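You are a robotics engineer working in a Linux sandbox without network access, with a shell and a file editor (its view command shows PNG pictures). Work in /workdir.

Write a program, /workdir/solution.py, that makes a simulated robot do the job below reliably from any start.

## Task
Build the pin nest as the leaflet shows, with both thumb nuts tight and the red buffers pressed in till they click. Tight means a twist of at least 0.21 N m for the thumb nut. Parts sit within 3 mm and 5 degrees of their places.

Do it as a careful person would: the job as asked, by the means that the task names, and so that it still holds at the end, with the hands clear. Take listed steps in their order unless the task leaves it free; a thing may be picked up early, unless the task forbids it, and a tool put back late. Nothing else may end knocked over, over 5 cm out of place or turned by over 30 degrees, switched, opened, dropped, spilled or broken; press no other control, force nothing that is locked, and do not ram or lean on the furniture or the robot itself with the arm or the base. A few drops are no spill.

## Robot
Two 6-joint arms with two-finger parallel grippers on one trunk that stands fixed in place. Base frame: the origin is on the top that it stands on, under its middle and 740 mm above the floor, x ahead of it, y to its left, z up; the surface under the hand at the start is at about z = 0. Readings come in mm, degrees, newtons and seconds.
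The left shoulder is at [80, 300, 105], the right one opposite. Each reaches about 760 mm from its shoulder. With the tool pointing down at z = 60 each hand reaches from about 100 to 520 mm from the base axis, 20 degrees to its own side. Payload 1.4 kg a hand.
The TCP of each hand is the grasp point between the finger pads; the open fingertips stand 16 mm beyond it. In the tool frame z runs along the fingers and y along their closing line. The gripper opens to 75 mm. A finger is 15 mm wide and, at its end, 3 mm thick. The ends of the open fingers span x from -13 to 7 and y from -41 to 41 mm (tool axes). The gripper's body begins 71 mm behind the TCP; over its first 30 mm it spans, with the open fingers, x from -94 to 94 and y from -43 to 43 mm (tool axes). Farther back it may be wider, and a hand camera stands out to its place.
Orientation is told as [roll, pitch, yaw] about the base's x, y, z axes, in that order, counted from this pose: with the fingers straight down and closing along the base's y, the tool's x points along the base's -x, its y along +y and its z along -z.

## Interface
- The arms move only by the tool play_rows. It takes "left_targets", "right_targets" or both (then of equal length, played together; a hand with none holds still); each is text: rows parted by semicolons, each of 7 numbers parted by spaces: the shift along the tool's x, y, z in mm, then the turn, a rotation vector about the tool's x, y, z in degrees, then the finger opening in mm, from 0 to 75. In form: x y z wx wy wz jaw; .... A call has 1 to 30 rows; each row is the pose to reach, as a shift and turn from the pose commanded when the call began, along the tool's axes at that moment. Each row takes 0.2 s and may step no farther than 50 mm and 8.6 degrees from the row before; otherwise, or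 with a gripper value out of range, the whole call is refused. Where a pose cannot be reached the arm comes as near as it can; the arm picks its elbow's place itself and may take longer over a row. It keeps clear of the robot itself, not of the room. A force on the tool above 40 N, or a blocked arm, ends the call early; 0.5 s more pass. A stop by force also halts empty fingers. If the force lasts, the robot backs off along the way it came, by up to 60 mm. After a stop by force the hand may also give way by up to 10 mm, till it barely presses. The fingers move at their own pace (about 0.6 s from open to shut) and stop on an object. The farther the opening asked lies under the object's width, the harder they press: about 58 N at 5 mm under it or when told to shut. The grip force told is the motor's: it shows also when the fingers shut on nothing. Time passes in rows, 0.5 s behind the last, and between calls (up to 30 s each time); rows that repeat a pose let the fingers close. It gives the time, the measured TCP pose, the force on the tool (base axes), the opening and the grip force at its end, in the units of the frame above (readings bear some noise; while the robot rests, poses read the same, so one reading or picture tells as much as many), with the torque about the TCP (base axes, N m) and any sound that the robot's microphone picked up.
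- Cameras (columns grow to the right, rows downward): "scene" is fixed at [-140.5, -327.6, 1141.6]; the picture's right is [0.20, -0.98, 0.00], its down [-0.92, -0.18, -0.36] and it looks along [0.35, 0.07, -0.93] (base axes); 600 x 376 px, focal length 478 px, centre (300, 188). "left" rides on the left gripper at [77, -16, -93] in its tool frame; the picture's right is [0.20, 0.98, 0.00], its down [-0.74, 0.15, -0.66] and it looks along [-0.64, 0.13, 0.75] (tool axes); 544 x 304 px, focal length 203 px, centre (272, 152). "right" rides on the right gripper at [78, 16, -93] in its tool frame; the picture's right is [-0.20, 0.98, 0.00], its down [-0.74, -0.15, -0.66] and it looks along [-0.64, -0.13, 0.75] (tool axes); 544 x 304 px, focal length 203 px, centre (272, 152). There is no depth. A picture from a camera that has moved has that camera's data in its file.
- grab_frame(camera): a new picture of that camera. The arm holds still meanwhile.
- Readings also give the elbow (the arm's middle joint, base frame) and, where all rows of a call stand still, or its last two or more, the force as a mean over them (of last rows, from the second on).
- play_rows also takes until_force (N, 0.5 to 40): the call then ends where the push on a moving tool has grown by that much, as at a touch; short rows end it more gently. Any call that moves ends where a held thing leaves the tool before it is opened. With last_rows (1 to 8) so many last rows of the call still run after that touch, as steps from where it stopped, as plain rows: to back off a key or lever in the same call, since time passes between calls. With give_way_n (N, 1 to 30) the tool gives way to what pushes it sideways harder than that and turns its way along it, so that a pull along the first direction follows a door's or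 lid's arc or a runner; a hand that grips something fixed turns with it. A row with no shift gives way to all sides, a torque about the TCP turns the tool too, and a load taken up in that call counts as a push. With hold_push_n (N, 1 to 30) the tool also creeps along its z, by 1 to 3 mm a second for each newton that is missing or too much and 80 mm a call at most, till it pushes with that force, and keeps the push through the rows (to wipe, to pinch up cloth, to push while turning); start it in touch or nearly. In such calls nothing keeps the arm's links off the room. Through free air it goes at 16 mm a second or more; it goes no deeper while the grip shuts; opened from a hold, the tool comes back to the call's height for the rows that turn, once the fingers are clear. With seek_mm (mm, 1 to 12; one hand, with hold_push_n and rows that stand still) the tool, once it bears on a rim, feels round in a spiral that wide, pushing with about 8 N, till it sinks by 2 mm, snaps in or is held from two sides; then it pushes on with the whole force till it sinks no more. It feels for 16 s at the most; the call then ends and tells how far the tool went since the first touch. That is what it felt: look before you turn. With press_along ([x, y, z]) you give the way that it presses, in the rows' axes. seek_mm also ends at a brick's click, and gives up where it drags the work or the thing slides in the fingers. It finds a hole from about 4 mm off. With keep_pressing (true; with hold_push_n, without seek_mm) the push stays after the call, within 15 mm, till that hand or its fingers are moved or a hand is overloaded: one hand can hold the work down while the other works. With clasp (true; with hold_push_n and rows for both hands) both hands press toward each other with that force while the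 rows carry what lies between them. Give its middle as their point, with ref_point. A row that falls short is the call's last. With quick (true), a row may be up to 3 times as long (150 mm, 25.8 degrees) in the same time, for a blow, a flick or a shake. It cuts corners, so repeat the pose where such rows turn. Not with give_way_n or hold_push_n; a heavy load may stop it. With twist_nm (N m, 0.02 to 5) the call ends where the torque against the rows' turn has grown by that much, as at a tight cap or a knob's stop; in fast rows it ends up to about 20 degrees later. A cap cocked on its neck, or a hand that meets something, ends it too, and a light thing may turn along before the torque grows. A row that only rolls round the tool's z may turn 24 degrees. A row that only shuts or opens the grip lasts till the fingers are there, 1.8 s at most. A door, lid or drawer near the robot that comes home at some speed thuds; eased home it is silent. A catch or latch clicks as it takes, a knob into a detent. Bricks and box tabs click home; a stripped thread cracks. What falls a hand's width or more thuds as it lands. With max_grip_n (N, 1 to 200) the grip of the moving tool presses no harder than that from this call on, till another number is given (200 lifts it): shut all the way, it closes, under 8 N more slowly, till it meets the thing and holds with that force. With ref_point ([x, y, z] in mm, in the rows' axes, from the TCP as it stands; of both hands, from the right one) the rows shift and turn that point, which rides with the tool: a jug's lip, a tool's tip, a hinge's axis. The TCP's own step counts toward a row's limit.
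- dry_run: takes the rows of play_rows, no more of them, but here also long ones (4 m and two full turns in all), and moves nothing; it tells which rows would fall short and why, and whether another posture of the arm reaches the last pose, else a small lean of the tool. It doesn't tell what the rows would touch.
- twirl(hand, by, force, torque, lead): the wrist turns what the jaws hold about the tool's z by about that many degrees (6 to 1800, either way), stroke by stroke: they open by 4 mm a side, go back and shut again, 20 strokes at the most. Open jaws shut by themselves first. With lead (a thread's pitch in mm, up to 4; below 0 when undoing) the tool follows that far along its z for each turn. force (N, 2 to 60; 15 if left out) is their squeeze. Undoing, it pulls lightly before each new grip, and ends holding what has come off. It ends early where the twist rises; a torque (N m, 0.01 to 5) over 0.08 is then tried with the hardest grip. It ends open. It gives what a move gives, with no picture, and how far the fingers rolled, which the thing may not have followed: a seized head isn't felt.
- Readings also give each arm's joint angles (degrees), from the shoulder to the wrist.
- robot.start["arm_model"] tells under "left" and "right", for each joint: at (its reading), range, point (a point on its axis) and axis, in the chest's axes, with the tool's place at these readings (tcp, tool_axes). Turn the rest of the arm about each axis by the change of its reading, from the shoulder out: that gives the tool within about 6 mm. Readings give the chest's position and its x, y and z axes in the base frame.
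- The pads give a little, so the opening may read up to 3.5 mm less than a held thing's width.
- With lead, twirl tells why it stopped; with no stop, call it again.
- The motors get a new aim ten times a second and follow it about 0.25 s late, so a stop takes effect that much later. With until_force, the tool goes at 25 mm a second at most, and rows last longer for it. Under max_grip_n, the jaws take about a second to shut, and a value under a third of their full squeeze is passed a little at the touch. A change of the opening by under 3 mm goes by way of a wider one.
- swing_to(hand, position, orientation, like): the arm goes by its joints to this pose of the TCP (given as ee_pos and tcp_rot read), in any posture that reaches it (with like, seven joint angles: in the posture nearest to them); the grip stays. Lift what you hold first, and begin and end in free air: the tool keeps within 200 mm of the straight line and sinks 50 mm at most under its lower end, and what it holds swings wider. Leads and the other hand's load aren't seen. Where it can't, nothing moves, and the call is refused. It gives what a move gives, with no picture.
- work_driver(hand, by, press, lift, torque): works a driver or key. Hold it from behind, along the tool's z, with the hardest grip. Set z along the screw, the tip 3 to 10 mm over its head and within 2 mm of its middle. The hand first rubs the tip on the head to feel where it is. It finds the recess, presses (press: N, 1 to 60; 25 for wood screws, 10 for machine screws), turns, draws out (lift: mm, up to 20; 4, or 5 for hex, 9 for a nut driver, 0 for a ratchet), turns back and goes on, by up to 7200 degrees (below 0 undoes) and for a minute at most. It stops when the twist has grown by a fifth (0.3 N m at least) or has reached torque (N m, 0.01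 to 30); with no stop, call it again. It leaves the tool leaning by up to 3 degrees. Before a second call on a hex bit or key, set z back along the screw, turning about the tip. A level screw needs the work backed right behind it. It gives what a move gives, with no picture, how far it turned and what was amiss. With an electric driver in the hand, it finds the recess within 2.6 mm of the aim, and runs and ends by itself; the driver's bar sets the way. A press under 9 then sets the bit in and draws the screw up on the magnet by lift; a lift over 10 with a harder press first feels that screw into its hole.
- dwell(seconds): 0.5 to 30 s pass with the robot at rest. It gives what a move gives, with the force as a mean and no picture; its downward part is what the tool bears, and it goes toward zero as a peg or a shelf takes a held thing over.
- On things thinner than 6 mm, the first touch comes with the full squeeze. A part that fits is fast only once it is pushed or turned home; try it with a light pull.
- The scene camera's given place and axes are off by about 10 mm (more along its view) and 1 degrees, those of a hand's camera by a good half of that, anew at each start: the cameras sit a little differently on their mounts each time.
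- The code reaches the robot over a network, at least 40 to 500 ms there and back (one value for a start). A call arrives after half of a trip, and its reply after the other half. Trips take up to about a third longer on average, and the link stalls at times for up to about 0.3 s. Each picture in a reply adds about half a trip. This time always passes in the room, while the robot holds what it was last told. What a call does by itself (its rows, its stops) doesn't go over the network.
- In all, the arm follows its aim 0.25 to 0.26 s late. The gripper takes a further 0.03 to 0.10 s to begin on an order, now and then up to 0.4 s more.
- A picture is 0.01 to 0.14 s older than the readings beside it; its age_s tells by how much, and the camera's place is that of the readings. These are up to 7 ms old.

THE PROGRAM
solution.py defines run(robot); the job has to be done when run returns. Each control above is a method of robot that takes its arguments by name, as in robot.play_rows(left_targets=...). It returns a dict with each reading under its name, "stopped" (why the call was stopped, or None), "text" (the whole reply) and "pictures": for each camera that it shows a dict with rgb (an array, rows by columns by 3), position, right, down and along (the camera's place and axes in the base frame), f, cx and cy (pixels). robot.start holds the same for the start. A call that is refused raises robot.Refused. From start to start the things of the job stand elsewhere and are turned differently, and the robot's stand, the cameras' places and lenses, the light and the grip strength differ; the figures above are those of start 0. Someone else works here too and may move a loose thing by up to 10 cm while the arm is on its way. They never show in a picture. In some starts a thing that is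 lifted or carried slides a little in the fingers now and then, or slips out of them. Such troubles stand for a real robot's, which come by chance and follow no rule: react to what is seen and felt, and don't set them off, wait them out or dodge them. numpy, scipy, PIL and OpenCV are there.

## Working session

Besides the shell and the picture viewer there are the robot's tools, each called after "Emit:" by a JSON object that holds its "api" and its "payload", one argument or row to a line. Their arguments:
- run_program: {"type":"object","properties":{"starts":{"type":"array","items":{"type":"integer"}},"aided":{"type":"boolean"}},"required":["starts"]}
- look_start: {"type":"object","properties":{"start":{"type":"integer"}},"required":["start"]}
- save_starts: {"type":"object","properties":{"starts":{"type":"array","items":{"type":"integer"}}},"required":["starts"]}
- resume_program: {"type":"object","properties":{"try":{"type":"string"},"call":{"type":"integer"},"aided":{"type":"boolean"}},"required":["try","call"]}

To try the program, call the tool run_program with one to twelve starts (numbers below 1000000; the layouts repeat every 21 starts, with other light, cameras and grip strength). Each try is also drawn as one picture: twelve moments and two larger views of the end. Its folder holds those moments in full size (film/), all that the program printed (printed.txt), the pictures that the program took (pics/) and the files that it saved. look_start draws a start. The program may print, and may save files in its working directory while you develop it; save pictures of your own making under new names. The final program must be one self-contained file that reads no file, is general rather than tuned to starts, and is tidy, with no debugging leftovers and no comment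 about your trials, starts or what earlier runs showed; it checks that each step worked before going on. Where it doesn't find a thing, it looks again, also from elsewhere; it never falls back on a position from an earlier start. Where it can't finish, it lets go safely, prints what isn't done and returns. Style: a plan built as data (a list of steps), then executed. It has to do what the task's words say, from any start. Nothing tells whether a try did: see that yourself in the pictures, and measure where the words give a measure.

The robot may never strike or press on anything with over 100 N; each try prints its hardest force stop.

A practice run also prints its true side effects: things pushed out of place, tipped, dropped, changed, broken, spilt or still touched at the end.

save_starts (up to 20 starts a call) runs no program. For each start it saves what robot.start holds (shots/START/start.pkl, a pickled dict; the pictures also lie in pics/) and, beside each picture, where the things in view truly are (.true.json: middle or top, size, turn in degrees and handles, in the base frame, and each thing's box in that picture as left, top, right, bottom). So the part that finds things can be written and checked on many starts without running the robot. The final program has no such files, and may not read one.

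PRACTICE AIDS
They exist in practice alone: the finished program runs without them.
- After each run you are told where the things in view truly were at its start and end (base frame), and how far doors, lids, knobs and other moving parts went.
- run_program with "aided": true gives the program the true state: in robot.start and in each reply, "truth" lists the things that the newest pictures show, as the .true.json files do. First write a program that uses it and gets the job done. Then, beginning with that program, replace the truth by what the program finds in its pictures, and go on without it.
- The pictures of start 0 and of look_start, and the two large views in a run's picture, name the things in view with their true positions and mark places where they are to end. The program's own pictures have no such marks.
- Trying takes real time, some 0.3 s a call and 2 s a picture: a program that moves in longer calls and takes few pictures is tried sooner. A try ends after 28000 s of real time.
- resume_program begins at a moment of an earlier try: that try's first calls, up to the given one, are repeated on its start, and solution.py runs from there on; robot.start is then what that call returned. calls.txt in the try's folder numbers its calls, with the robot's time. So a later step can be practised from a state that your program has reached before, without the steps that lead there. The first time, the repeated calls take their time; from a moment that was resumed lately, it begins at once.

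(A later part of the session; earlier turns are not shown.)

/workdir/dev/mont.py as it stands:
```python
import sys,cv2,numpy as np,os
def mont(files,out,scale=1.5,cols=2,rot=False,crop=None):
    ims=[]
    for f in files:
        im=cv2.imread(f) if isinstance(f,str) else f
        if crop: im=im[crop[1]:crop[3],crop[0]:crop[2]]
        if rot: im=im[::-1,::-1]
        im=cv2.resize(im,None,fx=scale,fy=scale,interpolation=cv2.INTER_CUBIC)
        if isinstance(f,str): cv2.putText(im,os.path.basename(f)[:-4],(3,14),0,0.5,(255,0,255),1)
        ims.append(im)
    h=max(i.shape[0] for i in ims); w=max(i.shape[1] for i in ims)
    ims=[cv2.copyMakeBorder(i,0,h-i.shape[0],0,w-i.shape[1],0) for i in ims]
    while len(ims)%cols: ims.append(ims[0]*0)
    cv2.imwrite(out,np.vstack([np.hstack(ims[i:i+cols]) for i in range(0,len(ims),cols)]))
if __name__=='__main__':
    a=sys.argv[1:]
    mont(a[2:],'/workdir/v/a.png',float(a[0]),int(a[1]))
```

```bash
cd /workdir; cat src/g_hand.py src/h_planning.py
```

```text
# ---------------------------------------------------------------- moving a hand

FRICTION_LAG = np.array([0.45, 0.95, 0.85, 0.68, 0.78, 0.85])
STIFFNESS = np.array([80, 80, 80, 10, 10, 10]) * DEG
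LEAST_MOVE = np.array([0.1, 0.12, 0.12, 0.14, 0.14, 0.3])
WEIGHTS = {PIN: 3.1, KEEPER: 2.0, SLEEVE: 0.2, NUT: 0.2, BUFFER: 0.05}


@cache
def finger_points(jaw):
    points = []
    for z in (16, 12, 8, 4, 0, -6, -12, -20, -28, -38, -50, -62):
        far = np.interp(z, (-62, -38, 13, 16), (-58, -54, -8, -6))
        thickness = np.interp(z, (-52, -12, 16), (25, 7.5, 3))
        for x in np.linspace(far, 6.7, int((6.7 - far) / 6) + 2):
            outer = 3 + (thickness - 3) * np.interp(x, (far, far / 2), (0.4, 1))
            points += [(x, way * (jaw / 2 + y), z) for way in (-1, 1) for y in (0, outer)]
    return np.array(points)


def body_points(side):
    rails = itertools.product(np.linspace(-92, 6, 8), np.linspace(-48, 48, 8), [-69])
    camera = itertools.product((62, 80, 97), -side * np.array([-4, 16, 36]), (-83, -105, -125))
    barrel = [ring_points((-44, 0, z), 46, 20)[:, :3] for z in (-100, -135, -170, -205)]
    return np.vstack([list(rails), list(camera), *barrel])


class Hand:
    """One arm. Poses given to it and told by it are true ones; it allows for friction and for the arm's errors."""

    def __init__(self, robot, name):
        self.robot, self.name, self.side = robot, name, SIDES[name]
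        self.command = tool_reading(robot.start, name)
        self.model = ArmModel(self.side, inverse(self.command) @ camera_reading(robot.start["pictures"][name]))
        self.reply, self.reading, self.play = robot.start, joints_for(self.side, self.command), np.zeros(6)
        self.lags = np.array([-FRICTION_LAG, 0 * FRICTION_LAG, FRICTION_LAG])
        self.jaw, self.held, self.grip, self.heard = 75.0, None, None, ""
        self.body = body_points(self.side)

    @property
    def joints(self):
        return self.reading + self.play

    @property
    def tool(self):
        return self.model.tool(self.joints)

    @property
    def opening(self):
        return self.reply[self.name + "_gripper_width"]

    @property
    def gripping(self):
        return self.opening > 5

    @property
    def twist(self):
        """The torque with which something resists a clockwise turn of the hand."""
        return self.reply[self.name + "_ft_torque"][2]

    def note(self, reply):
        reading = joints_for(self.side, tool_reading(reply, self.name))
        self.play = np.clip(self.play - (reading - self.reading), -BACKLASH, BACKLASH)
        self.reply, self.reading = reply, reading
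        self.heard += reply["text"].partition("heard:")[2]

    def call(self, control, **arguments):
        try:
            self.note(getattr(self.robot, control)(**arguments))
        except self.robot.Refused as refusal:
            raise Trouble(f"the robot refused a move: {refusal}") from refusal

    def send(self, commands, **options):
        """Play commanded poses as rows."""
        for first in range(0, len(commands), 30):
            batch = commands[first:first + 30]
            steps = [step_between(pose(), inverse(self.command) @ command) for command in batch]
            rows = ";".join(" ".join(f"{value:.3f}" for value in (*step, self.jaw)) for step in steps)
            self.call("play_rows", **{self.name + "_targets": rows}, **options)
            self.command, stopped = batch[-1], self.reply["stopped"]
            if stopped:
                self.take_over()
                raise Stopped(stopped)
            if self.held is not None and not self.gripping:
                raise Trouble(f"the {self.held.kind} has left the fingers")

    def take_over(self):
        """After a move that the robot has ended by itself, command the present pose so that the command is known again."""
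        self.command = tool_reading(self.reply, self.name)
        angles = Rotation.from_matrix(self.command[:3, :3] @ FINGERS_DOWN).as_euler("xyz", degrees=True)
        self.call("swing_to", hand=self.name, position=self.command[:3, 3].tolist(), orientation=angles.tolist(),
                  like=list(self.reply[self.name + "_joint angles"]))

    def between(self, start, end, pace):
        """Joint angles from start to end, no more than `pace` mm a row apart."""
        whole = step_between(tool_at(self.side, start), tool_at(self.side, end))
        for count in itertools.count(max(int(length(whole[:3]) / pace), 1)):
            path = np.linspace(start, end, count + 1)
            tools = [tool_at(self.side, joints) for joints in path]
            steps = np.array([step_between(a, b) for a, b in zip(tools, tools[1:])])
            if length(steps[:, :3]).max() <= pace and length(steps[:, 3:]).max() <= min(pace / 2, 7.5):
                return list(path[1:])

    def slopes(self, joints, point):
        """How a point of the hand moves, in mm for a degree of each joint."""
        places = [out_of(self.model.tool(joints + 0.1 * row), point) for row in np.eye(7, 6, -1)]
        return (np.array(places[1:]) - places[0]).T / 0.1

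    def strain(self, joints, point, force):
        """How far the joints must be told beyond where they are to push with a force at a point of the hand."""
        return force @ self.slopes(joints, point) / DEG / 1000 / STIFFNESS

    def aim(self, joints, way):
        """The command that brings the joints to these angles when they come the given way, with their load."""
        edges = np.where(np.abs(way) > LEAST_MOVE, np.sign(way), 0).astype(int) + 1
        aim = joints - self.play * (edges == 1) + self.lags[edges, range(6)]
        if self.held is not None:
            shape = self.held.shape
            aim += self.strain(joints, out_of(self.grip, shape.height / 2 * UP), WEIGHTS[shape] * UP)
        return aim

    def run(self, aims, pace=42, rest=2):
        """Command the joint angles one after the other, and the last for some more rows."""
        path = [joints_for(self.side, self.command)]
        for aim in aims:
            path += self.between(path[-1], aim, pace)
        self.send([tool_at(self.side, joints) for joints in path[1:] + path[-1:] * rest])

    def follow(self, waypoints, pace=42, rest=2, pause=0):
        """Go through the given joint angles, leading each joint by its friction."""
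        aims = [self.aim(end, end - start) for start, end in zip([self.joints, *waypoints], waypoints)]
        self.run([aim for aim in aims[:-1] for _ in range(1 + pause)] + aims[-1:], pace, rest)

    def shift(self, step):
        """Turn the joints a little in free air, and learn from it how far each one trails."""
        start, told = self.joints, np.abs(step) > LEAST_MOVE
        self.run([self.aim(start + step, step)], 10)
        short = (start + step - self.joints).clip(-0.6, 0.6) * told
        usual = np.array([-FRICTION_LAG, FRICTION_LAG])
        learnt = self.lags[[0, 2]] + np.where([step < 0, step > 0], 0.65, 0.25) * short
        self.lags[[0, 2]] = learnt.clip(usual - 0.6, usual + 0.6)
        self.lags[1] = (self.lags[0] + self.lags[2]) / 2

    def line_to(self, goal, spacing=12):
        """Joint angles along a straight line of the tool."""
        start, step = self.tool, step_between(self.tool, goal)
        count = int(max(length(step[:3]) / spacing, length(step[3:]) / 4)) + 1
        path = [self.model.joints(nudged(start, step * k / count)) for k in range(1, count + 1)]
        if min(map(joint_room, path)) < -3:
            raise Trouble(f"the {self.name} hand cannot go there in a straight line")
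        return list(np.clip(path, JOINT_MIN + 1, JOINT_MAX - 1))

    def slide(self, goal, pace=20):
        self.follow(self.line_to(goal), pace)

    def rise(self, height):
        """Go straight up by this much, or as far as the arm reaches."""
        goals = [raised(self.tool, share * height) for share in (1, 0.7, 0.4, 0.2)]
        goal = next((goal for goal in goals if joint_room(self.model.joints(goal)) > -1), None)
        self.follow([self.joints - [0, height / 7, 0, 0, 0, 0]] if goal is None else self.line_to(goal), 20)

    def settle(self, goal, point, tolerance=1.5, tries=3):
        """Work the joints out of their friction till a point of the hand is where it should be."""
        wanted = self.model.joints(goal)
        for _ in range(tries):
            print("   settle", out_of(goal, point) - out_of(self.tool, point), wanted - self.joints)  #D
            if length(out_of(goal, point) - out_of(self.tool, point)) < tolerance:
                break
            self.shift(wanted - self.joints)

    def landing(self, point, target):
        """The turns of the shoulder's pitch and of the wrist that take a point of the hand to a target."""
        step = np.zeros(6)
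        step[[1, 3, 4]] = np.linalg.solve(self.slopes(self.joints, point)[:, [1, 3, 4]], target - out_of(self.tool, point))
        return step

    def trim(self, point, target, tries=4):
        """Turn the wrist till the shoulder alone would set a point of the hand down on the target."""
        for _ in range(tries):
            step = self.landing(point, target) * [0, 0, 0, 1, 1, 0]
            print("   trim", step[3:5], self.lags[[0, 2], 3:5].T.ravel())  #D
            if np.abs(step).max() < 0.17:
                break
            self.shift(step)

    def land(self, point, target, wobble=()):
        """Lower a point of the hand to a target by the shoulder alone; a wobble of the wrist eases it into a hole."""
        step = self.landing(point, target) * [0, 1, 0, 0, 0, 0]
        aim = self.aim(self.joints + step, step)
        circle = [aim + [0, 0, 0, *(size * rot_z(60 * k)[:2, 0]), 0] for k, size in enumerate(wobble)]
        self.run([*self.between(joints_for(self.side, self.command), aim, 5), aim, *circle, aim], rest=1)

    def reach_down(self, point, target):
        """Bring a point of the hand, which is a little over a target in free air, right onto it."""
        self.trim(point, target, 2)
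        self.land(point, target)
        for _ in range(2):
            step = self.landing(point, target)
            if length(out_of(self.tool, point) - target) > 2:
                self.shift(step)

    def press(self, goal, point, force, pace=8):
        """Go down to a pose in a straight line, then bear down at a point of the hand without bending the wrist."""
        path = self.line_to(goal, 6)
        aims = [self.aim(end, path[-1] - self.joints) for end in path]
        self.run([*aims, aims[-1] + self.strain(path[-1], point, -force * UP)], pace)

    def yaw_about(self, centre):
        """The tool's yaw, counted from the direction in which a point lies from the arm."""
        return (yaw_of(self.tool) - heading(centre - arm_foot(self.side)) + 180) % 360 - 180

    def spin(self, tool, centre, yaw, pace, jaw, **options):
        """Set the jaws, then turn a tool pose about the upright line through a point, from the present yaw to this one."""
        trailing = step_between(tool_reading(self.reply, self.name), self.command)[5]
        start, ahead = self.yaw_about(centre) + trailing, heading(centre - arm_foot(self.side)) - yaw_of(tool)
        turns = ahead + np.linspace(start, yaw, int(abs(yaw - start) / pace) + 2)[1:]
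        path = [self.model.joints(pose(centre, rot_z(turn)) @ pose(-centre) @ tool) for turn in turns]
        if min(map(joint_room, path)) < 0:
            raise Trouble(f"the {self.name} hand cannot turn so far")
        aims = [tool_at(self.side, self.aim(end, end - before)) for before, end in zip([self.joints, *path], path)]
        first = [self.command] * (jaw != self.jaw)
        self.jaw = jaw
        self.send([*first, *aims, aims[-1]], quick=True, **options)

    def set_jaw(self, opening, **options):
        self.jaw = opening
        self.send([self.command], **options)

    def wait(self, seconds):
        self.run([], rest=round(seconds / 0.2))

    def points(self, joints, jaw, load=None):
        """Points on the hand, on its wrist and on what it carries."""
        tool = self.model.tool(joints)
        _, elbow, wrist, knuckle = arm_chain(self.side, joints)[1]
        links = np.linspace(elbow, wrist, 6)[2:, None] + 38 * np.array([[1, 0, 0], [-1, 0, 0], [0, 1, 0], [0, -1, 0], [0, 0, -1]])
        own = [finger_points(round(jaw)), self.body] + ([] if load is None else [load])
        return np.vstack([out_of(tool, np.vstack(own)), links.reshape(-1, 3)])

    def load(self):
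        return None if self.held is None else out_of(self.grip, self.held.shape.skin)

    def grab(self):
        frame = self.robot.grab_frame(camera=self.name)["pictures"][self.name]
        self.reading = joints_for(self.side, camera_reading(frame) @ inverse(self.model.told_mount))
        return frame, self.joints, self.opening

    def look(self):
        frame, joints, jaw = self.grab()
        return View(frame, self.model, joints, jaw)


SURVEY = ([(swing, -12, 98, 76, 66, 90) for swing in (-105, -65, -25, 15, 50)]
          + [(swing, 0, 92, 82, 90, 0) for swing in (55, 0, -55)]
          + [(swing, -5, 90, 81, 115, -90) for swing in (-60, -20, 20, 60)])
PARKED = np.array([-20.0, -12, 98, 76, 90, 0])


# ---------------------------------------------------------------- planning

# How a kind of part is held: its width between the pads, the opening to come down with, how far beyond the TCP
# the pads take it, at what height on the part, how far over that the hand stops to look,
# and at what leans it may be put down, the best first.
Hold = namedtuple("Hold", "width opening depth height hover leans")
HOLDS = {
    PIN: Hold(27, 45, 6, 37.5, 58, (0, 99)),
    SLEEVE: Hold(20, 36, 11, 8, 35, (0, 20, 35)),
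    NUT: Hold(28, 42, 11, 9.5, 35, (0, 12, 22, 90, 100)),
    BUFFER: Hold(17.5, 34, 9, 22, 40, (0, 94, 115, 130)),
    KEEPER: Hold(34, 50, 10, 4, 40, (0,)),
}
TILTS = (0, 10, -10, 20, -20, 30, 38)
TAB_GRIP = 82.0
PIN_SHOULDER = {1: 48.3, -1: 51.5}
NUT_OPENING = 37
SAFE_HEIGHT = 84.0
RELAY_COST = 120
FAVOURED_ROLLS = (0, 50, -50, 85, -85)
Stance = namedtuple("Stance", "cost tool")
NO_STANCE = Stance(np.inf, None)


def cheapest(options, default):
    return min((option for option in options if option[0] < np.inf), key=lambda option: option[0], default=default)


def grip_at(shape, tilt, height=None, yaw=0):
    """The pose of a part in fingers that lean by `tilt` against its axis."""
    hold = HOLDS[shape]
    pads = tool_pose((0, TAB_GRIP * (shape is KEEPER), height or hold.height), yaw, tilt)
    return inverse(pads @ pose((0, 0, -hold.depth)))


def backed_off(shape, tool, floor=0.0):
    """A tool pose drawn back along the fingers till their open ends clear the floor, as far as they still hold the part."""
    hold = HOLDS[shape]
    lowest = out_of(tool, finger_points(hold.opening))[:, 2].min()
    return tool @ pose((0, 0, -np.clip((floor + 2.5 - lowest) / max(-tool[2, 2], 0.5), 0, 14.5 - hold.depth)))


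def tilt_in(grip):
    """How far the fingers lean against the axis of the part that they hold."""
    return np.arctan2(-grip[0, 2], -grip[2, 2]) / DEG


def grips_for(shape, lean=0.0):
    """The ways to take a part that leans by this much, each after how awkward it is."""
    ways = (1, -1)
    if shape is KEEPER:
        return [(abs(tilt), grip_at(shape, tilt, yaw=90 * way)) for tilt in TILTS for way in ways]
    if lean < 25:
        return [(abs(tilt) / 2, grip_at(shape, tilt)) for tilt in TILTS]
    if shape is PIN:
        return [(52 - 7 * way + abs(slant) / 2, grip_at(shape, way * (lean - slant), PIN_SHOULDER[way]))
                for slant in (0, 12, -12, 24, -24, 36, -36, 48) for way in ways]
    return [(200 - 4 * slant, grip_at(shape, way * (lean - slant))) for slant in (42, 38, 32, 20, 0, -20, -35) for way in ways]


def spun(shape, place):
    """The poses that a part cannot be told from, as far as a hand from above could use them."""
    if shape is KEEPER:
        spins = (0, 180)
    elif abs(place[2, 2]) > 0.9:
        spins = range(0, 360, 15)
    else:
        spins = heading(place[2]) + np.array([0, 180])[:, None] + [0, 12, -12, 24, -24, 34, -34]
    return [place @ pose(axes=rot_z(spin)) for spin in np.ravel(spins)]


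def cramped(side, tool):
    """Whether the hand or its camera is so near to the foot of an arm that the robot may keep it from going there."""
    points = out_of(tool, [(-25, 0, -42), (80, -16 * side, -100)])
    across = np.min([length((points - arm_foot(one))[:, :2]) for one in SIDES.values()], 0)
    return np.any(np.hypot(across, np.maximum(points[:, 2] - 78, 0)) < (157, 108))


def stance_cost(hand, scene, tool, jaw, rise, ignore):
    """How awkward a tool pose and the way up from it are; infinite if they are out of reach or blocked.

    After each setback another roll of the wrist is favoured, so that the same thing is not tried twice.
    """
    if tool[2, 2] > -0.5 or length(tool[:3, 3] - arm_foot(hand.side)) > 680:
        return np.inf
    path = [hand.model.joints(raised(tool, height)) for height in (0, rise)]
    room = min(map(joint_room, path))
    if room < 3:
        return np.inf
    points = hand.points(path[0], jaw)
    if points[:, 2].min() < 0:
        return np.inf
    gap = scene.clearance(np.vstack([points + height * UP for height in np.arange(0, rise + 1, 12)]), ignore)
    if gap < 0.3:
        return np.inf
    sway, roll = path[0][4] - 90, path[0][5] - FAVOURED_ROLLS[scene.setbacks % len(FAVOURED_ROLLS)]
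    posture = (roll / 40) ** 2 + (sway / 15) ** 2 + 200 * tool[2, 1] ** 2 + 400 * cramped(hand.side, tool)
    return 60 / min(gap, 15) + 40 / min(room, 20) + posture


def best_stance(hand, scene, tools, jaw, rise, ignore):
    return cheapest((Stance(stance_cost(hand, scene, tool, jaw, rise, ignore), tool) for tool in tools), NO_STANCE)


def taking_stance(hand, scene, thing, place, grip):
    """The least awkward tool pose that takes a part in this grip; in a tight spot a finger may come down close by it."""
    hold, floor = HOLDS[thing.shape], floor_under(out_of(place, [thing.shape.height / 2 * UP]), scene.besides(thing))[0]
    tools = [way @ inverse(grip) for way in spun(thing.shape, place)]
    stances = []
    for aside in (0, 5, -5, 9, -9)[:5 if 25 < lean_of(place) < 155 else 3]:
        if 12 * abs(aside) < cheapest(stances, NO_STANCE).cost:
            shifted = [backed_off(thing.shape, tool @ pose((0, aside, 0)), floor) for tool in tools]
            cost, tool = best_stance(hand, scene, shifted, hold.opening, hold.hover, [thing])
            stances.append(Stance(cost + 12 * abs(aside), tool))
    return cheapest(stances, NO_STANCE)


def stroke_yaws(hand, scene, seat):
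    """The longest run of yaws, counted from the stud's direction, through which a hand can turn a nut clockwise."""
    tcp = (scene.place_of(seat) @ inverse(grip_at(NUT, 0)))[:3, 3]
    bearing, ignore = heading(tcp - arm_foot(hand.side)), [hand.held, scene.fitted.get(seat)]
    runs = itertools.groupby(range(98, -99, -14),
                             lambda yaw: stance_cost(hand, scene, tool_pose(tcp, bearing + yaw), NUT_OPENING, 12, ignore) < np.inf)
    return max((list(run) for free, run in runs if free), key=len, default=[])


def seat_stance(hand, scene, seat, grip):
    """The tool pose that has a part in this grip in its seat; for a nut, it is the one that begins a stroke."""
    shape, place = shape_of(seat.kind), scene.place_of(seat)
    places = spun(shape, place)
    if shape is NUT:
        yaws = stroke_yaws(hand, scene, seat) if abs(tilt_in(grip)) < 8 else []
        ahead = heading(place[:3, 3] - arm_foot(hand.side)) - yaw_of(place @ inverse(grip))
        places = [place @ pose(axes=rot_z(ahead + yaws[1 + scene.setbacks % 3]))] if len(yaws) > 9 else []
    tools = [place @ inverse(grip) for place in places]
    return best_stance(hand, scene, tools, HOLDS[shape].width + 6, SAFE_HEIGHT - seat.rest, [hand.held, scene.fitted.get(seat)])


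def ways_on(hands, scene, seat, lean):
    """For a part that leans by this much: each hand and grip, after the effort of getting it to its seat from there."""
    shape, ways = shape_of(seat.kind), []
    for hand in hands:
        swung = seat_stance(hand, scene, seat, grip_at(shape, 20)) if shape is PIN and lean > 25 else None
        for effort, grip in grips_for(shape, lean):
            onward = swung or seat_stance(hand, scene, seat, inverse(backed_off(shape, inverse(grip))))
            ways.append((effort + min(onward.cost, RELAY_COST), hand, grip))
    return sorted(ways, key=lambda way: way[0])


def choose_part(hands, scene, seat):
    """The hand, the part and the tool pose with which to begin on a seat; parts that lie on the base come first."""
    best = (np.inf, None, None, None)
    parts, ways = scene.loose(seat.kind), cache(lambda lean: ways_on(hands, scene, seat, lean))
    for thing in sorted(parts, key=lambda thing: lean_of(thing.pose)):
        off_base = BASE.footprint.distance(*into(scene.base.pose, thing.middle)[:2]) > 5
        for effort, hand, grip in ways(5 * round(lean_of(thing.pose) / 5)):
            effort += 25 * thing.misses + 300 * off_base
            if effort + 6 < best[0]:
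                stance = taking_stance(hand, scene, thing, thing.pose, grip)
                best = min(best, (effort + stance.cost, hand, thing, stance.tool), key=lambda option: option[0])
    if best[0] == np.inf:
        raise Trouble(f"no {seat.kind} is in sight and in reach", parts[0].middle if parts else scene.last_seen.get(seat.kind))
    print("   chose", best[0] - 300, best[1].name, best[2].middle, "lean", lean_of(best[2].pose), "tilt", tilt_in(inverse(best[3]) @ best[2].pose), "spin", best[3][2, 1] / DEG)  #D
    return best[1:]


def choose_relay(hand, hands, scene, seat):
    """The tool pose that puts the held part down where it is best taken up again for its seat."""
    thing, tilt = hand.held, tilt_in(hand.grip)
    shape, hold = thing.shape, HOLDS[thing.shape]
    spots = scene.free_spots(shape.reach + 10 if shape is KEEPER else 45, [thing])
    for lean in (lean for lean in hold.leans if abs(abs(tilt) - lean) < 58):
        rest, options = resting(shape, lean * np.sign(tilt)), []
        for effort, taker, grip in ways_on(hands, scene, seat, 0 if lean < 45 else 92)[:3]:
            def detour(spot):
                stretch = sum((length(spot - arm_foot(one.side)) - 320) ** 2 for one in (hand, taker))
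                return stretch / 800 + length(spot - hand.tool[:3, 3]) / 25
            for spot in sorted(spots, key=detour)[:45:3]:
                tools = [pose(spot, rot_z(yaw)) @ rest @ inverse(hand.grip) for yaw in range(0, 360, 20)]
                giving = best_stance(hand, scene, [raised(tool, 1.5) for tool in tools], hold.width + 9, hold.hover, [thing])
                if giving.tool is not None:
                    taking = taking_stance(taker, scene, thing, giving.tool @ hand.grip if lean > 45 else pose(spot), grip)
                    options.append((effort + detour(spot) + giving.cost + min(taking.cost, RELAY_COST), raised(giving.tool, -1.5)))
        if options:
            print("   relay", lean, cheapest(options, None)[0], cheapest(options, None)[1][:3, 3])  #D
            return cheapest(options, None)[1]
    raise Trouble(f"there is no room to put the {thing.kind} down")


def choose_swing(hand, scene, tilt):
    """A tool pose low over bare table, fingers down, from which the hand can also lean by `tilt`."""
    here = hand.tool[:3, 3]
    spots = scene.free_spots(45, [hand.held])
    for spot in sorted(spots, key=lambda spot: length(spot - here) + 2 * abs(length(spot - arm_foot(hand.side)) - 300)):
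        def cost(yaw):
            return sum(stance_cost(hand, scene, tool_pose(spot + 68 * UP, yaw, one), 30, 20, [hand.held]) for one in (0, tilt))
        effort, yaw = cheapest([(cost(yaw), yaw) for yaw in range(0, 360, 20)], (np.inf, 0))
        if effort < 50:
            return tool_pose(spot + 68 * UP, yaw)
    raise Trouble("there is no room to swing the pin upright")


def viewpoints(hand, scene, point):
    """Tool poses from which a hand's camera sees a point on the table from different sides."""
    bearing, found = heading(point - arm_foot(hand.side)), []
    for turn in np.array([0, 70, -70]) + 20 * (scene.setbacks % 3 - 1):
        tools = [pose(point * [1, 1, 0], rot_z(bearing) @ rot_y(-tilt) @ rot_z(turn) @ FINGERS_DOWN) @ pose((0, 0, -away))
                 for tilt, away in ((0, 115), (15, 120), (-15, 120), (30, 135), (42, 160), (-30, 135))]
        found += [tool for tool in tools if stance_cost(hand, scene, tool, 75, 0, ()) < 35][:1]
    return found


def cruising(joints):
    return np.array([joints[0], -5, 90, 78, 90, joints[5]])


def find_way(hand, scene, goal):
    """Waypoints in joint angles that take the hand and its load to `goal` clear of everything."""
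    load, jaw = hand.load(), max(hand.jaw, hand.opening)

    def gap(path):
        points = np.vstack([hand.points(joints, jaw, load) for joints in path])
        return min(scene.clearance(points, [hand.held]), points[:, 2].min() + 5), points[:, 2].min()

    def column(end):
        lifts = [hand.model.joints(raised(hand.model.tool(end), height)) for height in (25, 50, 75, 100)]
        return [end, *itertools.takewhile(lambda joints: joint_room(joints) > 2, lifts)]

    ups, downs = column(hand.joints), column(goal)
    highs = [top + share * (cruising(top) - top) for top in (ups[-1], downs[-1]) for share in (0.3, 0.6, 1)]
    highs += [np.r_[top[0], PARKED[1:]] for top in (ups[-1], downs[-1])]
    nodes = [*ups, *highs, *downs[::-1]]
    gaps = [gap([node])[0] for node in nodes]
    costs = np.array([[12 + np.max(np.abs(a - b) * [1, 1, 1, 1, 1, 0.8]) for b in nodes] for a in nodes])
    checked = set()
    while True:
        previous = shortest_path(costs, indices=0, return_predecessors=True)[1]
        if previous[-1] < 0:
            raise Trouble(f"the {hand.name} hand finds no clear way")
        way = [len(nodes) - 1]
        while way[0] != 0:
            way.insert(0, previous[way[0]])
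        legs = [leg for leg in zip(way, way[1:]) if leg not in checked]
        if not legs:
            return [nodes[k] for k in way[1:]]
        for a, b in legs:
            checked.add((a, b))
            least, lowest = gap([nodes[a], *hand.between(nodes[a], nodes[b], 16)])
            if b < len(ups) or a >= len(nodes) - len(downs):
                costs[a, b] += 300 * max(min(gaps[0], gaps[-1], 4) - 1.5 - least, 0)
            else:
                costs[a, b] += 25 * max(16 - least, 0) + 300 * max(4 - least, 0) + 4 * max(SAFE_HEIGHT + 6 - lowest, 0)
            costs[a, b] *= least > min(gaps[0], gaps[-1], 2) - 4
```

```bash
cd /workdir; cat exp/dbg.py; echo ------; cat exp/e6.py; echo ------; cat exp/e15.py; echo -----; cat dev/off.py; echo ----; cat dev/sum.sh dev/log.sh
```

```text
import pickle,time,os,io,sys,traceback
np.set_printoptions(precision=2,suppress=True,linewidth=190)
TRACE=[0];T0=time.time()
def clock(): return 'real %.0f'%(time.time()-T0)
def trace(tag,view,shape,fit,guess,others):
    TRACE[0]+=1
    print('   #%d %s score %.2f seen %.2f moved'%(TRACE[0],tag,fit.score,fit.seen),step_between(guess,fit.pose))
    im=cv2.resize(np.ascontiguousarray(view.rgb[...,::-1]),None,fx=2,fy=2,interpolation=cv2.INTER_CUBIC)
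    for u in view.outline(shape,fit.pose,others)[1]: cv2.circle(im,tuple(np.round(u*2+.5).astype(int).tolist()),1,(0,255,0),-1)
    cv2.imwrite('t%03d_%s.jpg'%(TRACE[0],tag),im)
class Spy:
    def __init__(s,robot,n=0): s.r,s.n,s.start,s.Refused,s.truth,s.log=robot,n,robot.start,robot.Refused,None,[]
    def __getattr__(s,name):
        f=getattr(s.r,name)
        def g(**k):
            r=f(**k);s.n+=1;s.last=r
            if name=='grab_frame': s.truth=r.get('truth');s.log=s.log[-2:]+[s.truth or []]
            if 'heard' in r['text']: print('   HEARD',r['text'].partition('heard:')[2].strip(),'call',s.n)
            return r
        return g
NAMES={'brass pin':'brass datum','steel pin':'steel nest','sleeve':'sleeve','nut':'thumb nut','buffer':'push-in buffer','keeper':'keeper plate'}
def truths(w): return {(t['name'],*t['centre']):t for l in w.robot.log for t in l}.values()
def compare(w):
    for kind,name in NAMES.items():
        for t in truths(w):
            if name in t['name']:
                ours=min(w.scene.named(kind),key=lambda o:length(o.middle-t['centre']),default=None)
                d=999 if ours is None else length(ours.middle-t['centre'])
                if d>9 or t['tilt']>5: print('   truth',kind,t['centre'],'tilt',t['tilt'],'ours',None if ours is None else (ours.middle.round(),round(lean_of(ours.pose))))
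def shapes(): return {k:v for k,v in globals().items() if isinstance(v,(Turned,Plate))}
def save(w,name):
    ids={id(v):k for k,v in shapes().items()};ids[id(w.robot)]='robot'
    class P(pickle.Pickler):
        def persistent_id(s,o):
            if isinstance(o,View): return ('view',id(o),o.model,o.joints,o.error,o.camera)
            if isinstance(o,Sighting): return ('tuple','Sighting',*o)
            if isinstance(o,type) and o.__name__ in globals() and globals()[o.__name__] is o: return ('class',o.__name__)
            return ids.get(id(o))
    with open(name,'wb') as f: pickle.dump(w.robot.n,f);P(f).dump(w)
class SeatShim:
    def __new__(c,kind,spot,*r): return next(s for s in SEATS if s.kind==kind and np.allclose(s.spot,spot))
def restore(robot,name):
    views={}
    class U(pickle.Unpickler):
        def persistent_load(s,k):
            if k=='robot': return spy
            if isinstance(k,str): return globals()[k]
            if k[0]=='class': return SeatShim if k[1]=='Seat' else globals()[k[1]]
            if k[0]=='tuple': return globals()[k[1]](*k[2:])
            if k[1] not in views:
                v=views[k[1]]=View.__new__(View);v.model,v.joints,v.error,v.camera=k[2:]
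            return views[k[1]]
    with open(name if name[0]=='/' else '/workdir/runs/'+name,'rb') as f:
        spy=Spy(robot,pickle.load(f));w=U(f).load()
    for o,d in [(w,dict(hand=w.hands[0])),(w.scene,dict(fitted={},setbacks=0,last_seen={})),*[(h,dict(heard='')) for h in w.hands],*[(t,dict(misses=0,fastened=False)) for t in w.scene.things]]:
        for k,v in d.items(): o.__dict__.setdefault(k,v)
    return w
def dump(tag,w,views,point):
    n='d%04d_%s'%(w.robot.n,tag);save(w,n+'.pkl')
    with open(n+'.views','wb') as f: pickle.dump((point,[(v.rgb,v.focal,v.model.side,v.joints,v.camera,v.free) for v in views],list(truths(w))),f)
def finish(w):
    try: carry_out(w)
    except Exception: print(traceback.format_exc());save(w,'crash.pkl');return
    left=pending(w.scene);w.withdraw(left[0].seat if left else None);print('LEFT',[s.name for s in left],clock())
def begin(robot):
    w=Workshop(Spy(robot));w.look_round();save(w,'s0.pkl')
    for t in w.scene.things[5:]: print(t.kind,t.middle.round(),round(lean_of(t.pose)),end='; ')
    print('missing',dict(w.scene.missing()));return w
------
def run(robot): finish(begin(robot))
------
def run(robot):
    if robot.start['time']<1: return finish(begin(robot))
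    w=restore(robot,'024_start1/s10.pkl');w.hand=w.hands[1];w.scene.note_seated();print([s.name for s in pending(w.scene)],[h.joints for h in w.hands]);finish(w)
-----
import sys,time
exec(open('/workdir/dev/lib.py').read());exec(open('/workdir/exp/dbg.py').read())
class R: start=None;Refused=Exception
def get(name): return restore(R,name)
def get_views(w,name):
    point,raw,*truth=pickle.load(open('/workdir/runs/'+name+'.views','rb'));views=[]
    for rgb,f,side,joints,camera,free in raw:
        v=View({'rgb':rgb,'f':f},[h for h in w.hands if h.side==side][0].model,joints,75);v.camera,v.free=camera,free;views.append(v)
    return point,views,truth[0] if truth else []
----
#!/bin/bash
for r in "$@"; do echo "#### $r"; grep -v -E "^   (trim|settle|#|off by|width|grip|foot from|landed|lowered|nut height|stroke|twist|check|eased)|^$" /workdir/runs/$r/printed.txt | sed -E 's/([0-9]\.[0-9])[0-9]{3,}(e-[0-9]+)?/\1/g' | cut -c1-150; done
#!/bin/bash
grep -v -E "^   (trim|settle|#.*base)" /workdir/runs/$1/printed.txt | cut -c1-${2:-140} | sed 's/ joints allow a turn.*//'
```

```bash
cd /workdir; dev/sum.sh 034_start47 | grep -v -E "^base" | cut -c1-140 | head -150
```

```text
#### 034_start47
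== brass pin in the middle hole  t 83.4 call 52 real 114
   chose 17.9 left [292.1  348.44  36.1 ] lean 0.0 tilt 10.0 spin 0.0
== steel pin 1 in its hole  t 139.6 call 76 real 172
   chose 16.9 right [120.25 -32.42  36.49] lean 0.0 tilt -8.2 spin -0.0
== steel pin 2 in its hole  t 173.1 call 97 real 215
   chose 19.4 right [ 373.91 -141.9    35.64] lean 0.2 tilt 10.0 spin 0.2
== steel pin 3 in its hole  t 204.2 call 117 real 254
   chose 20.8 left [371.23 132.51  35.4 ] lean 0.2 tilt 10.0 spin -0.2
== steel pin 4 in its hole  t 241.8 call 142 real 306
   chose 27.8 left [390.36   3.49  35.58] lean 0.2 tilt 20.0 spin -0.1
steel pin 4 in its hole: the base is not where it was
== steel pin 4 in its hole upset t 275.7 call 165 real 344
   relay 0 44.4 [129.23   1.33  43.62]
   searched [260.63 -88.89  51.78] 3 missing {}
== steel pin 4 in its hole  t 306.4 call 182 real 373
   chose 23.2 right [129.5   -0.15  36.13] lean 0.2 tilt -7.9 spin -0.0
steel pin 4 in its hole: the steel pin is not where it was
== steel pin 4 in its hole upset t 317.3 call 185 real 382
   searched [126.96   1.77 100.93] 2 missing {}
== steel pin 4 in its hole  t 326.8 call 193 real 392
   chose 26.8 left [266.3   96.17  35.43] lean 0.1 tilt 19.9 spin -0.0
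steel pin 4 in its hole: the base is not where it was
== steel pin 4 in its hole upset t 356.5 call 210 real 424
   relay 0 53.2 [127.27 -26.27  41.29]
steel pin 4 in its hole: the left hand finds no clear way
== steel pin 4 in its hole upset t 359.1 call 211 real 431
   relay 0 45.8 [132.13 -22.87  41.29]
   searched [261.75 -88.9  111.26] 3 missing {}
== steel pin 4 in its hole  t 393.8 call 228 real 464
   chose 28.5 left [131.39 -26.03  35.42] lean 0.1 tilt 20.0 spin -0.0
steel pin 4 in its hole: the base is not where it was
== steel pin 4 in its hole upset t 422.5 call 248 real 493
   relay 0 43.2 [129.35 -21.61  42.66]
   searched [260.64 -89.02  51.66] 3 missing {}
== steel pin 4 in its hole  t 452.3 call 265 real 521
   chose 26.9 right [129.09 -22.39  35.57] lean 0.2 tilt 2.2 spin 0.0
== steel pin 5 in its hole  t 489.1 call 285 real 555
   chose 36.9 left [ 87.7  177.29  35.96] lean 0.0 tilt -20.0 spin 0.0
steel pin 5 in its hole: the steel pin does not sit in its place
== steel pin 5 in its hole upset t 526.3 call 308 real 596
   searched [215.57 -70.41  92.25] 3 missing {}
== steel pin 5 in its hole  t 543.7 call 319 real 609
   chose -196.8 left [218.82 -70.67  43.96] lean 0.8 tilt -1.2 spin 0.2
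== steel pin 6 in its hole  t 583.8 call 349 real 653
   chose 107.4 left [101.55  61.77  15.6 ] lean 98.7 tilt 88.0 spin 11.7
steel pin 6 in its hole: the left hand finds no clear way
== steel pin 6 in its hole upset t 599.1 call 359 real 668
   relay 99 96.1 [130.07 -14.85  23.86]
   searched [107.9   48.43  25.18] 2 missing {}
== steel pin 6 in its hole  t 625.5 call 376 real 697
   chose 67.9 left [135.01   0.95  16.07] lean 100.0 tilt 100.0 spin 3.5
   swung to -9.0 lean 30.5 [ 5.93 -0.44 42.24]
== sleeve 1 on its stud  t 684.7 call 412 real 787
   chose 28.2 right [136.28  71.77   6.78] lean 0.1 tilt 3.8 spin -0.1
== sleeve 2 on its stud  t 723.4 call 433 real 845
   chose 34.2 right [ 183.8  -191.71    6.9 ] lean 0.0 tilt 1.7 spin 0.0
== keeper over the pins  t 752.0 call 453 real 890
   chose 16.9 right [ 340.02 -305.03   19.91] lean 0.0 tilt 1.0 spin 0.0
   keeper from base [-5.89  5.54 87.37  1.66  0.42  0.31]
   keeper from base [ 1.11 -1.24 67.32  0.35  0.09 -0.35]
   keeper from base [-0.62 -0.11 29.89 -0.48 -1.38  0.22]
== thumb nut 1 on its stud  t 779.1 call 472 real 940
   chose 138.1 right [ 177.73 -253.64    9.  ] lean 0.2 tilt -20.0 spin -0.2
   relay 0 39.1 [ 355.68 -196.31   19.51]
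   chose 21.6 right [ 352.84 -201.98    7.27] lean 0.0 tilt 4.5 spin -0.0
== thumb nut 1 tight  t 825.6 call 504 real 1014
    stopped in row 7 (right hand): the torque grew by the amount asked; the commanded pose is now the measured one
== thumb nut 2 on its stud  t 944.1 call 552 real 1407
   chose 140.1 right [ 126.42 -193.11    8.63] lean 0.1 tilt -20.0 spin -0.1
   relay 0 46.7 [ 283.09 -497.38   18.  ]
   chose 24.0 right [ 275.94 -501.55    7.45] lean 0.0 tilt -6.0 spin -0.0
== thumb nut 2 tight  t 1000.1 call 588 real 1485
    stopped in row 6 (right hand): the torque grew by the amount asked; the commanded pose is now the measured one
== buffer 1 in its hole  t 1111.0 call 638 real 1860
   chose 20.6 right [ 150.62 -142.14   14.56] lean 0.0 tilt 1.4 spin 0.0
== buffer 1 clicked home  t 1132.3 call 654 real 1899
   HEARD snap call 656
== buffer 2 in its hole  t 1138.6 call 660 real 1918
   chose 25.3 right [ 85.63 -82.12  14.72] lean 0.0 tilt -3.3 spin -0.0
buffer 2 in its hole: the buffer is not in the fingers as it was
== buffer 2 in its hole upset t 1171.8 call 682 real 1979
   relay 0 36.1 [130.18  -0.51  31.16]
buffer 2 in its hole: the right hand finds no clear way
== buffer 2 in its hole upset t 1174.3 call 683 real 1992
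   relay 0 36.1 [130.01   0.54  31.16]
   searched [204.37  43.39 110.67] 3 missing {}
== buffer 2 in its hole  t 1212.3 call 700 real 2046
   chose 22.0 left [129.57  -1.59  13.85] lean 0.0 tilt 1.2 spin -0.0
== buffer 2 clicked home  t 1267.6 call 736 real 2163
buffer 2 clicked home: the buffer has not clicked
== buffer 2 clicked home upset t 1280.7 call 744 real 2217
   searched [208.08  43.28  82.41] 3 missing {}
== buffer 2 clicked home  t 1296.1 call 755 real 2237
   HEARD snap call 761
   HEARD pop call 764
LEFT [] real 2279
```

```bash
cd /workdir; grep -n "" runs/034_start47/printed.txt | sed -n '/steel pin 4 in its hole  t 241/,/steel pin 4 in its hole upset t 275/p' | cut -c1-170
```

```text
123:== steel pin 4 in its hole  t 241.8 call 142 real 306
124:   chose 27.83213948576008 left [390.36   3.49  35.58] lean 0.26308394811924113 tilt 20.0 spin -0.1704303059390363
125:   #45 part score 0.72 seen 1.00 moved [-1.72  1.21 -1.06 -0.06 -0.16 -0.  ]
126:   settle [-0.58 -5.04  4.35] [ 0.43  0.02 -0.98  0.46 -0.23  0.17]
127:   settle [ 1.09 -1.99  2.21] [ 0.    0.04 -0.52  0.1  -0.19  0.17]
128:   #46 part score 0.70 seen 1.00 moved [ 3.63  0.86 -0.94  0.02 -0.22  0.06]
129:   trim [-1.09  0.35] [-0.91  0.55 -0.89  0.65]
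130:   trim [-0.48  0.01] [-1.17  0.44 -0.89  0.66]
131:   off by [ 0.03 -0.63  0.42]
132:   width 27.0 50.3
133:   #47 held score 0.71 seen 0.74 moved [ 0.08 -0.2  -0.08 -0.12  0.36  0.1 ]
134:   grip [13.16 -0.36 41.66] 20.048433593866566
135:   #48 held score 0.80 seen 0.74 moved [ 0.58  0.46 -0.3   2.12 -1.08  0.07]
136:   #49 base score 0.88 seen 0.38 moved [ 4.57  0.31  0.18 -0.08 -0.34  0.26]
137:   foot from entry [-2.28 -0.4  63.28] [-0.97 -2.24]
138:   settle [1.85 0.47 1.72] [-0.13 -0.48  0.38 -0.28  0.18 -0.47]
139:   settle [1.1  0.53 2.23] [-0.13 -0.27 -0.07  0.13  0.09  0.11]
140:   settle [0.69 0.81 1.09] [-0.1  -0.15 -0.02  0.13  0.09  0.13]
141:   #50 held score 0.59 seen 0.75 moved [-0.68 -0.24  0.14 -1.83  1.29  0.04]
142:   #51 base score 0.82 seen 0.22 moved [ 3.2   0.25 -0.53 -0.03 -0.17  0.26]
143:   foot from entry [ 2.37 -1.26  4.32] [1.19 1.87]
144:   trim [ 0.29 -0.41] [-0.78  1.   -0.87  0.72]
145:   trim [-0.28 -0.17] [-0.78  1.   -0.98  0.67]
146:   trim [-0.28  0.03] [-0.92  0.95 -0.96  0.68]
147:   trim [-0.16  0.04] [-1.1   0.88 -0.96  0.68]
148:   landed [-1.5   1.41 -8.93]
149:   #52 held score 0.51 seen 0.76 moved [ 0.24  0.42  0.18  0.05 -0.21 -0.05]
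150:   #53 base score 0.32 seen 0.22 moved [-3.05 -0.23 -1.18  0.02  0.06 -0.1 ]
151:steel pin 4 in its hole: the base is not where it was
152:
153:== steel pin 4 in its hole upset t 275.7 call 165 real 344
```

```bash
cd /workdir/runs/034_start47; python3 ../../dev/mont.py 0.8 2 t049_base.jpg t051_base.jpg t052_held.jpg t053_base.jpg
```

```text
(no output)
```

View /workdir/v/a.png

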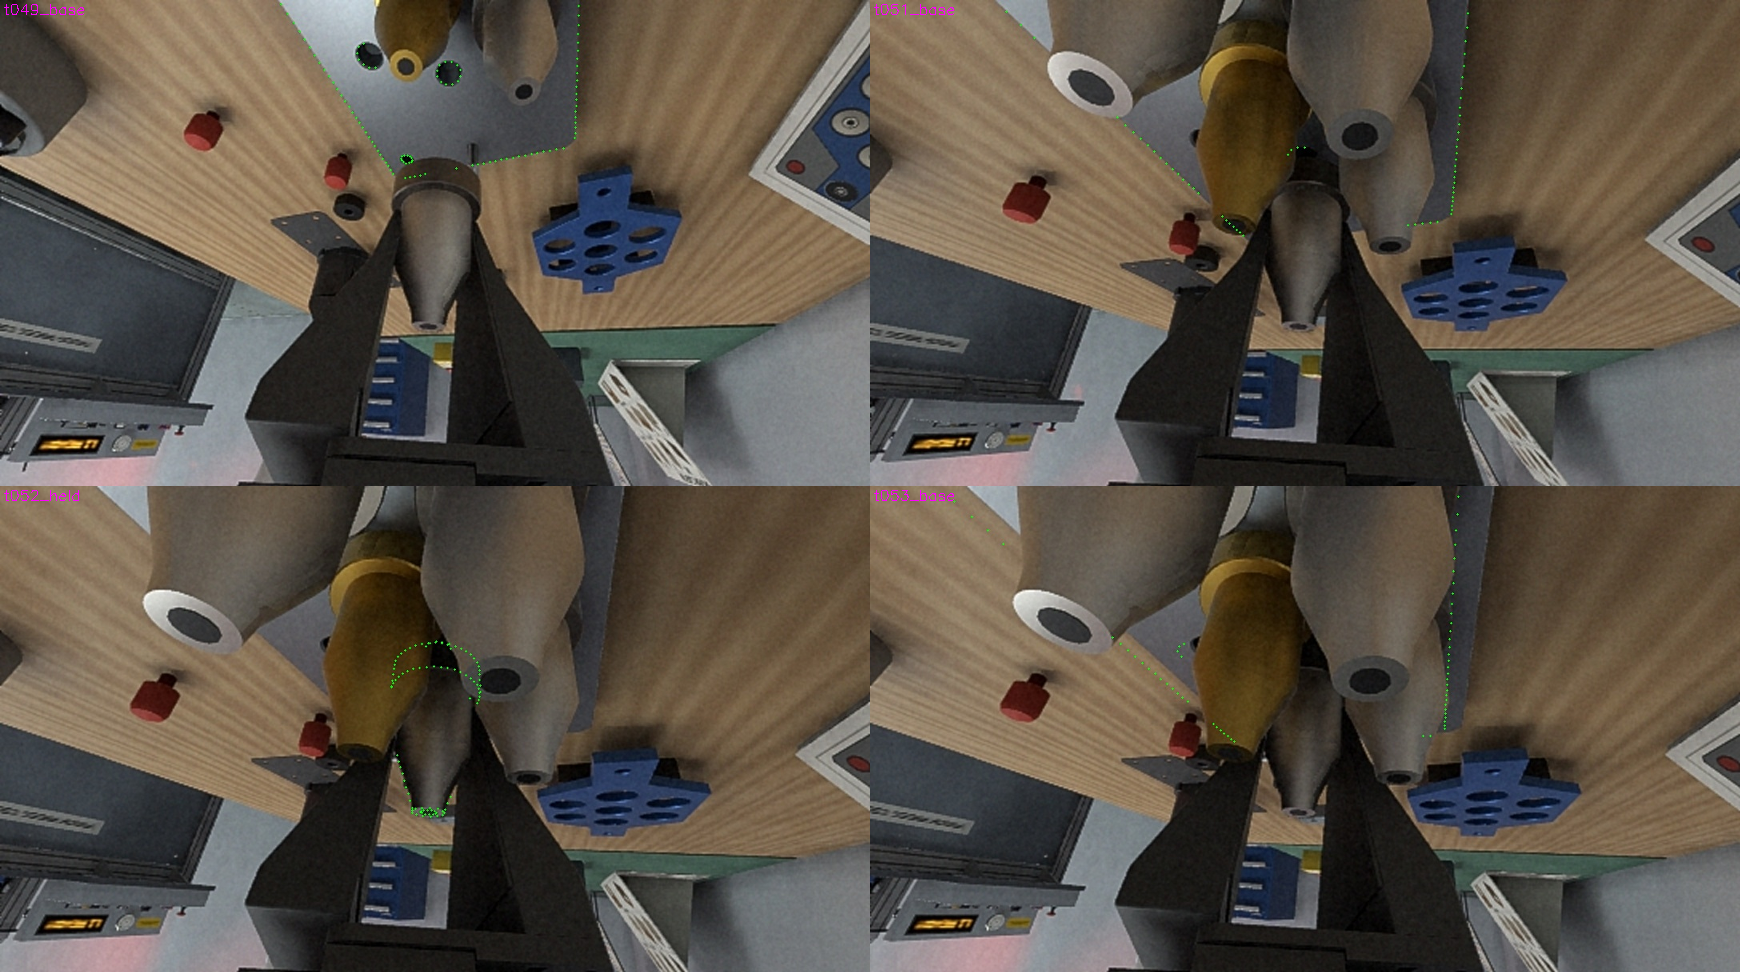

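```bash
cd /workdir; sed -n '/buffer 2 in its hole  t 1138/,$p' runs/034_start47/printed.txt | grep -v -E "^   (trim|settle|check)|^$" | cut -c1-150
```

```text
== buffer 2 in its hole  t 1138.6 call 660 real 1918
   chose 25.300993633958512 right [ 85.63 -82.12  14.72] lean 0.037307685127169275 tilt -3.325055365977196e-18 spin -0.03641056404287292
   #244 part score 0.77 seen 1.00 moved [ 0.49 -0.15 -0.36  0.01 -0.04 -0.  ]
   #245 part score 0.67 seen 1.00 moved [ 0.35  0.44 -0.26 -0.02 -0.06  0.  ]
   off by [-0.87  0.03 -0.36]
   width 16.3 49.8
   #246 held score 0.63 seen 0.47 moved [ 0.47  0.29 -0.03  1.92 -1.02  0.01]
   grip [-1.63 -0.28 30.48] -3.3861629209559694
   #247 held score 0.68 seen 0.42 moved [-1.03  0.62 -0.59  0.71  2.58 -0.  ]
   #248 base score 0.92 seen 0.21 moved [-1.57  1.49  0.09  0.18  0.2  -0.09]
   foot from entry [-0.39 -1.55 64.23] [ 2.2  -0.54]
   #249 held score 0.68 seen 0.44 moved [ 0.02 -0.24 -0.01 -0.1  -0.    0.01]
   #250 base score 0.89 seen 0.11 moved [-0.31  0.8   0.72  0.02  0.01  0.04]
   foot from entry [0.1  1.73 6.27] [-0.34  0.15]
   landed [ 1.27 -0.68 -2.94]
   #251 held score 0.69 seen 0.44 moved [ 0.29 -0.01  0.15 -0.05 -0.3   0.01]
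   #252 base score 0.94 seen 0.08 moved [ 0.37  0.81 -0.06  0.02 -0.02 -0.22]
   foot from entry [ 0.56 -0.61 -2.26] [-0.93  2.15]
   #253 held score 0.56 seen 0.45 moved [ 0.9  -1.17 -0.11 -0.87 -2.36  0.04]
   #254 base score 0.93 seen 0.10 moved [-0.52  0.5   0.61  0.    0.06 -0.11]
   foot from entry [ 3.02 -0.03  5.24] [-2.6   1.19]
   landed [-0.37 -1.46 -8.57]
   #255 held score 0.45 seen 0.47 moved [-0.53  0.59  0.23  0.42  1.18 -0.05]
buffer 2 in its hole: the buffer is not in the fingers as it was
== buffer 2 in its hole upset t 1171.8 call 682 real 1979
   relay 0 36.18255758489319 [130.18  -0.51  31.16]
buffer 2 in its hole: the right hand finds no clear way
== buffer 2 in its hole upset t 1174.3 call 683 real 1992
   relay 0 36.14688979233343 [130.01   0.54  31.16]
   #256 held score 0.70 seen 0.42 moved [0.19 1.47 0.55 2.33 1.42 0.02]
   #257 part score 0.70 seen 1.00 moved [-0.19 -1.7  -0.05 -0.01  0.01  0.  ]
   searched [204.37  43.39 110.67] 3 missing {}
== buffer 2 in its hole  t 1212.3 call 700 real 2046
   chose 22.048211021756003 left [129.57  -1.59  13.85] lean 0.012267894788250688 tilt 1.203103501628652e-16 spin -0.0005016012801419804
   #258 part score 0.78 seen 1.00 moved [ 4.51 -0.97 -0.25  0.03  0.    0.01]
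   #259 part score 0.67 seen 1.00 moved [-0.87 -0.71 -0.16  0.01  0.08 -0.01]
   off by [-0.19 -1.72 -2.98]
   width 16.7 50.2
   #260 held score 0.60 seen 0.52 moved [-0.48 -1.86  0.22 -0.06  0.23  0.  ]
   grip [ 0.48 -0.08 27.42] 2.779652174390034
   #261 held score 0.56 seen 0.52 moved [ 0.05 -0.18  0.3  -1.14 -0.72 -0.04]
   #262 base score 0.83 seen 0.43 moved [-1.12 -0.47 -1.03  0.06 -0.01 -0.18]
   foot from entry [ 0.5   3.36 62.31] [-0.78  1.13]
   #263 held score 0.64 seen 0.48 moved [ 0.18 -0.22  0.16 -1.08 -0.99 -0.04]
   #264 base score 0.79 seen 0.34 moved [ 1.2  -0.33 -0.51  0.1   0.24  0.24]
   foot from entry [-1.84  6.35 -0.87] [-0.75  0.11]
   landed [-2.    2.8  -2.73]
   #265 held score 0.60 seen 0.43 moved [ 0.01 -0.06  0.08 -0.75 -0.67 -0.01]
   #266 base score 0.82 seen 0.32 moved [ 1.5  -0.15 -1.78 -0.17  0.15  0.19]
   foot from entry [-1.22  2.77 -0.88] [-1.51  1.45]
   #267 held score 0.65 seen 0.48 moved [-0.38  0.42  0.34  1.32  0.92  0.04]
   #268 base score 0.85 seen 0.32 moved [ 1.42  1.26 -0.61 -0.04 -0.1   0.05]
   foot from entry [-0.04  0.63 -1.4 ] [ 0.92 -1.5 ]
   landed [-0.21 -0.53 -8.13]
   #269 held score 0.66 seen 0.48 moved [-0.49  0.62  0.08  1.49  0.83  0.03]
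   #270 base score 0.79 seen 0.31 moved [ 2.72  2.01 -1.26  0.02 -0.07  0.14]
   foot from entry [-0.4   0.02 -7.19] [ 2.08 -3.31]
== buffer 2 clicked home  t 1267.6 call 736 real 2163
   #271 base score 0.80 seen 0.31 moved [ 2.53  1.47 -1.07  0.2   0.2   0.34]
   lowered [-1.86 -1.4  -1.49] [1.0, 0.2, 17.5] 
   lowered [-1.98 -1.61 -2.75] [-4.4, 1.6, 24.5] 
   lowered [-3.59  0.77 -4.72] [1.0, -1.5, 29.1] 
   #272 base score 0.85 seen 0.38 moved [ 0.3   0.04 -0.21 -0.04 -0.07  0.15]
   #273 seated score 0.81 seen 0.88 moved [0.2  0.14 0.36 0.59 0.15 0.  ]
buffer 2 clicked home: the buffer has not clicked
== buffer 2 clicked home upset t 1280.7 call 744 real 2217
   searched [208.08  43.28  82.41] 3 missing {}
== buffer 2 clicked home  t 1296.1 call 755 real 2237
   #274 part score 0.82 seen 0.92 moved [-0.07  0.8  -0.13  0.08 -0.06  0.  ]
   #275 part score 0.79 seen 0.88 moved [ 1.01  0.55 -0.09  0.05 -0.01  0.02]
   off by [ 0.2  -0.53 -0.29]
   HEARD snap call 761
   width 16.3 50.6
   #276 held score 0.70 seen 0.46 moved [ 0.82 -1.01 -0.04 -3.6  -2.12 -0.  ]
   grip [-1.16  0.25 30.75] -5.4021939329892605
   #277 base score 0.80 seen 0.32 moved [ 2.39  1.36 -0.73 -0.01 -0.01  0.27]
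   HEARD pop call 764
   lowered [-1.3  -0.73  1.93] [-5.5, 10.3, 11.8]  snap pop
   #278 base score 0.87 seen 0.35 moved [ 0.25  1.65 -1.27  0.07  0.07  0.24]
   #279 seated score 0.87 seen 0.93 moved [0.19 0.04 1.84 0.29 0.22 0.  ]
LEFT [] real 2279
```

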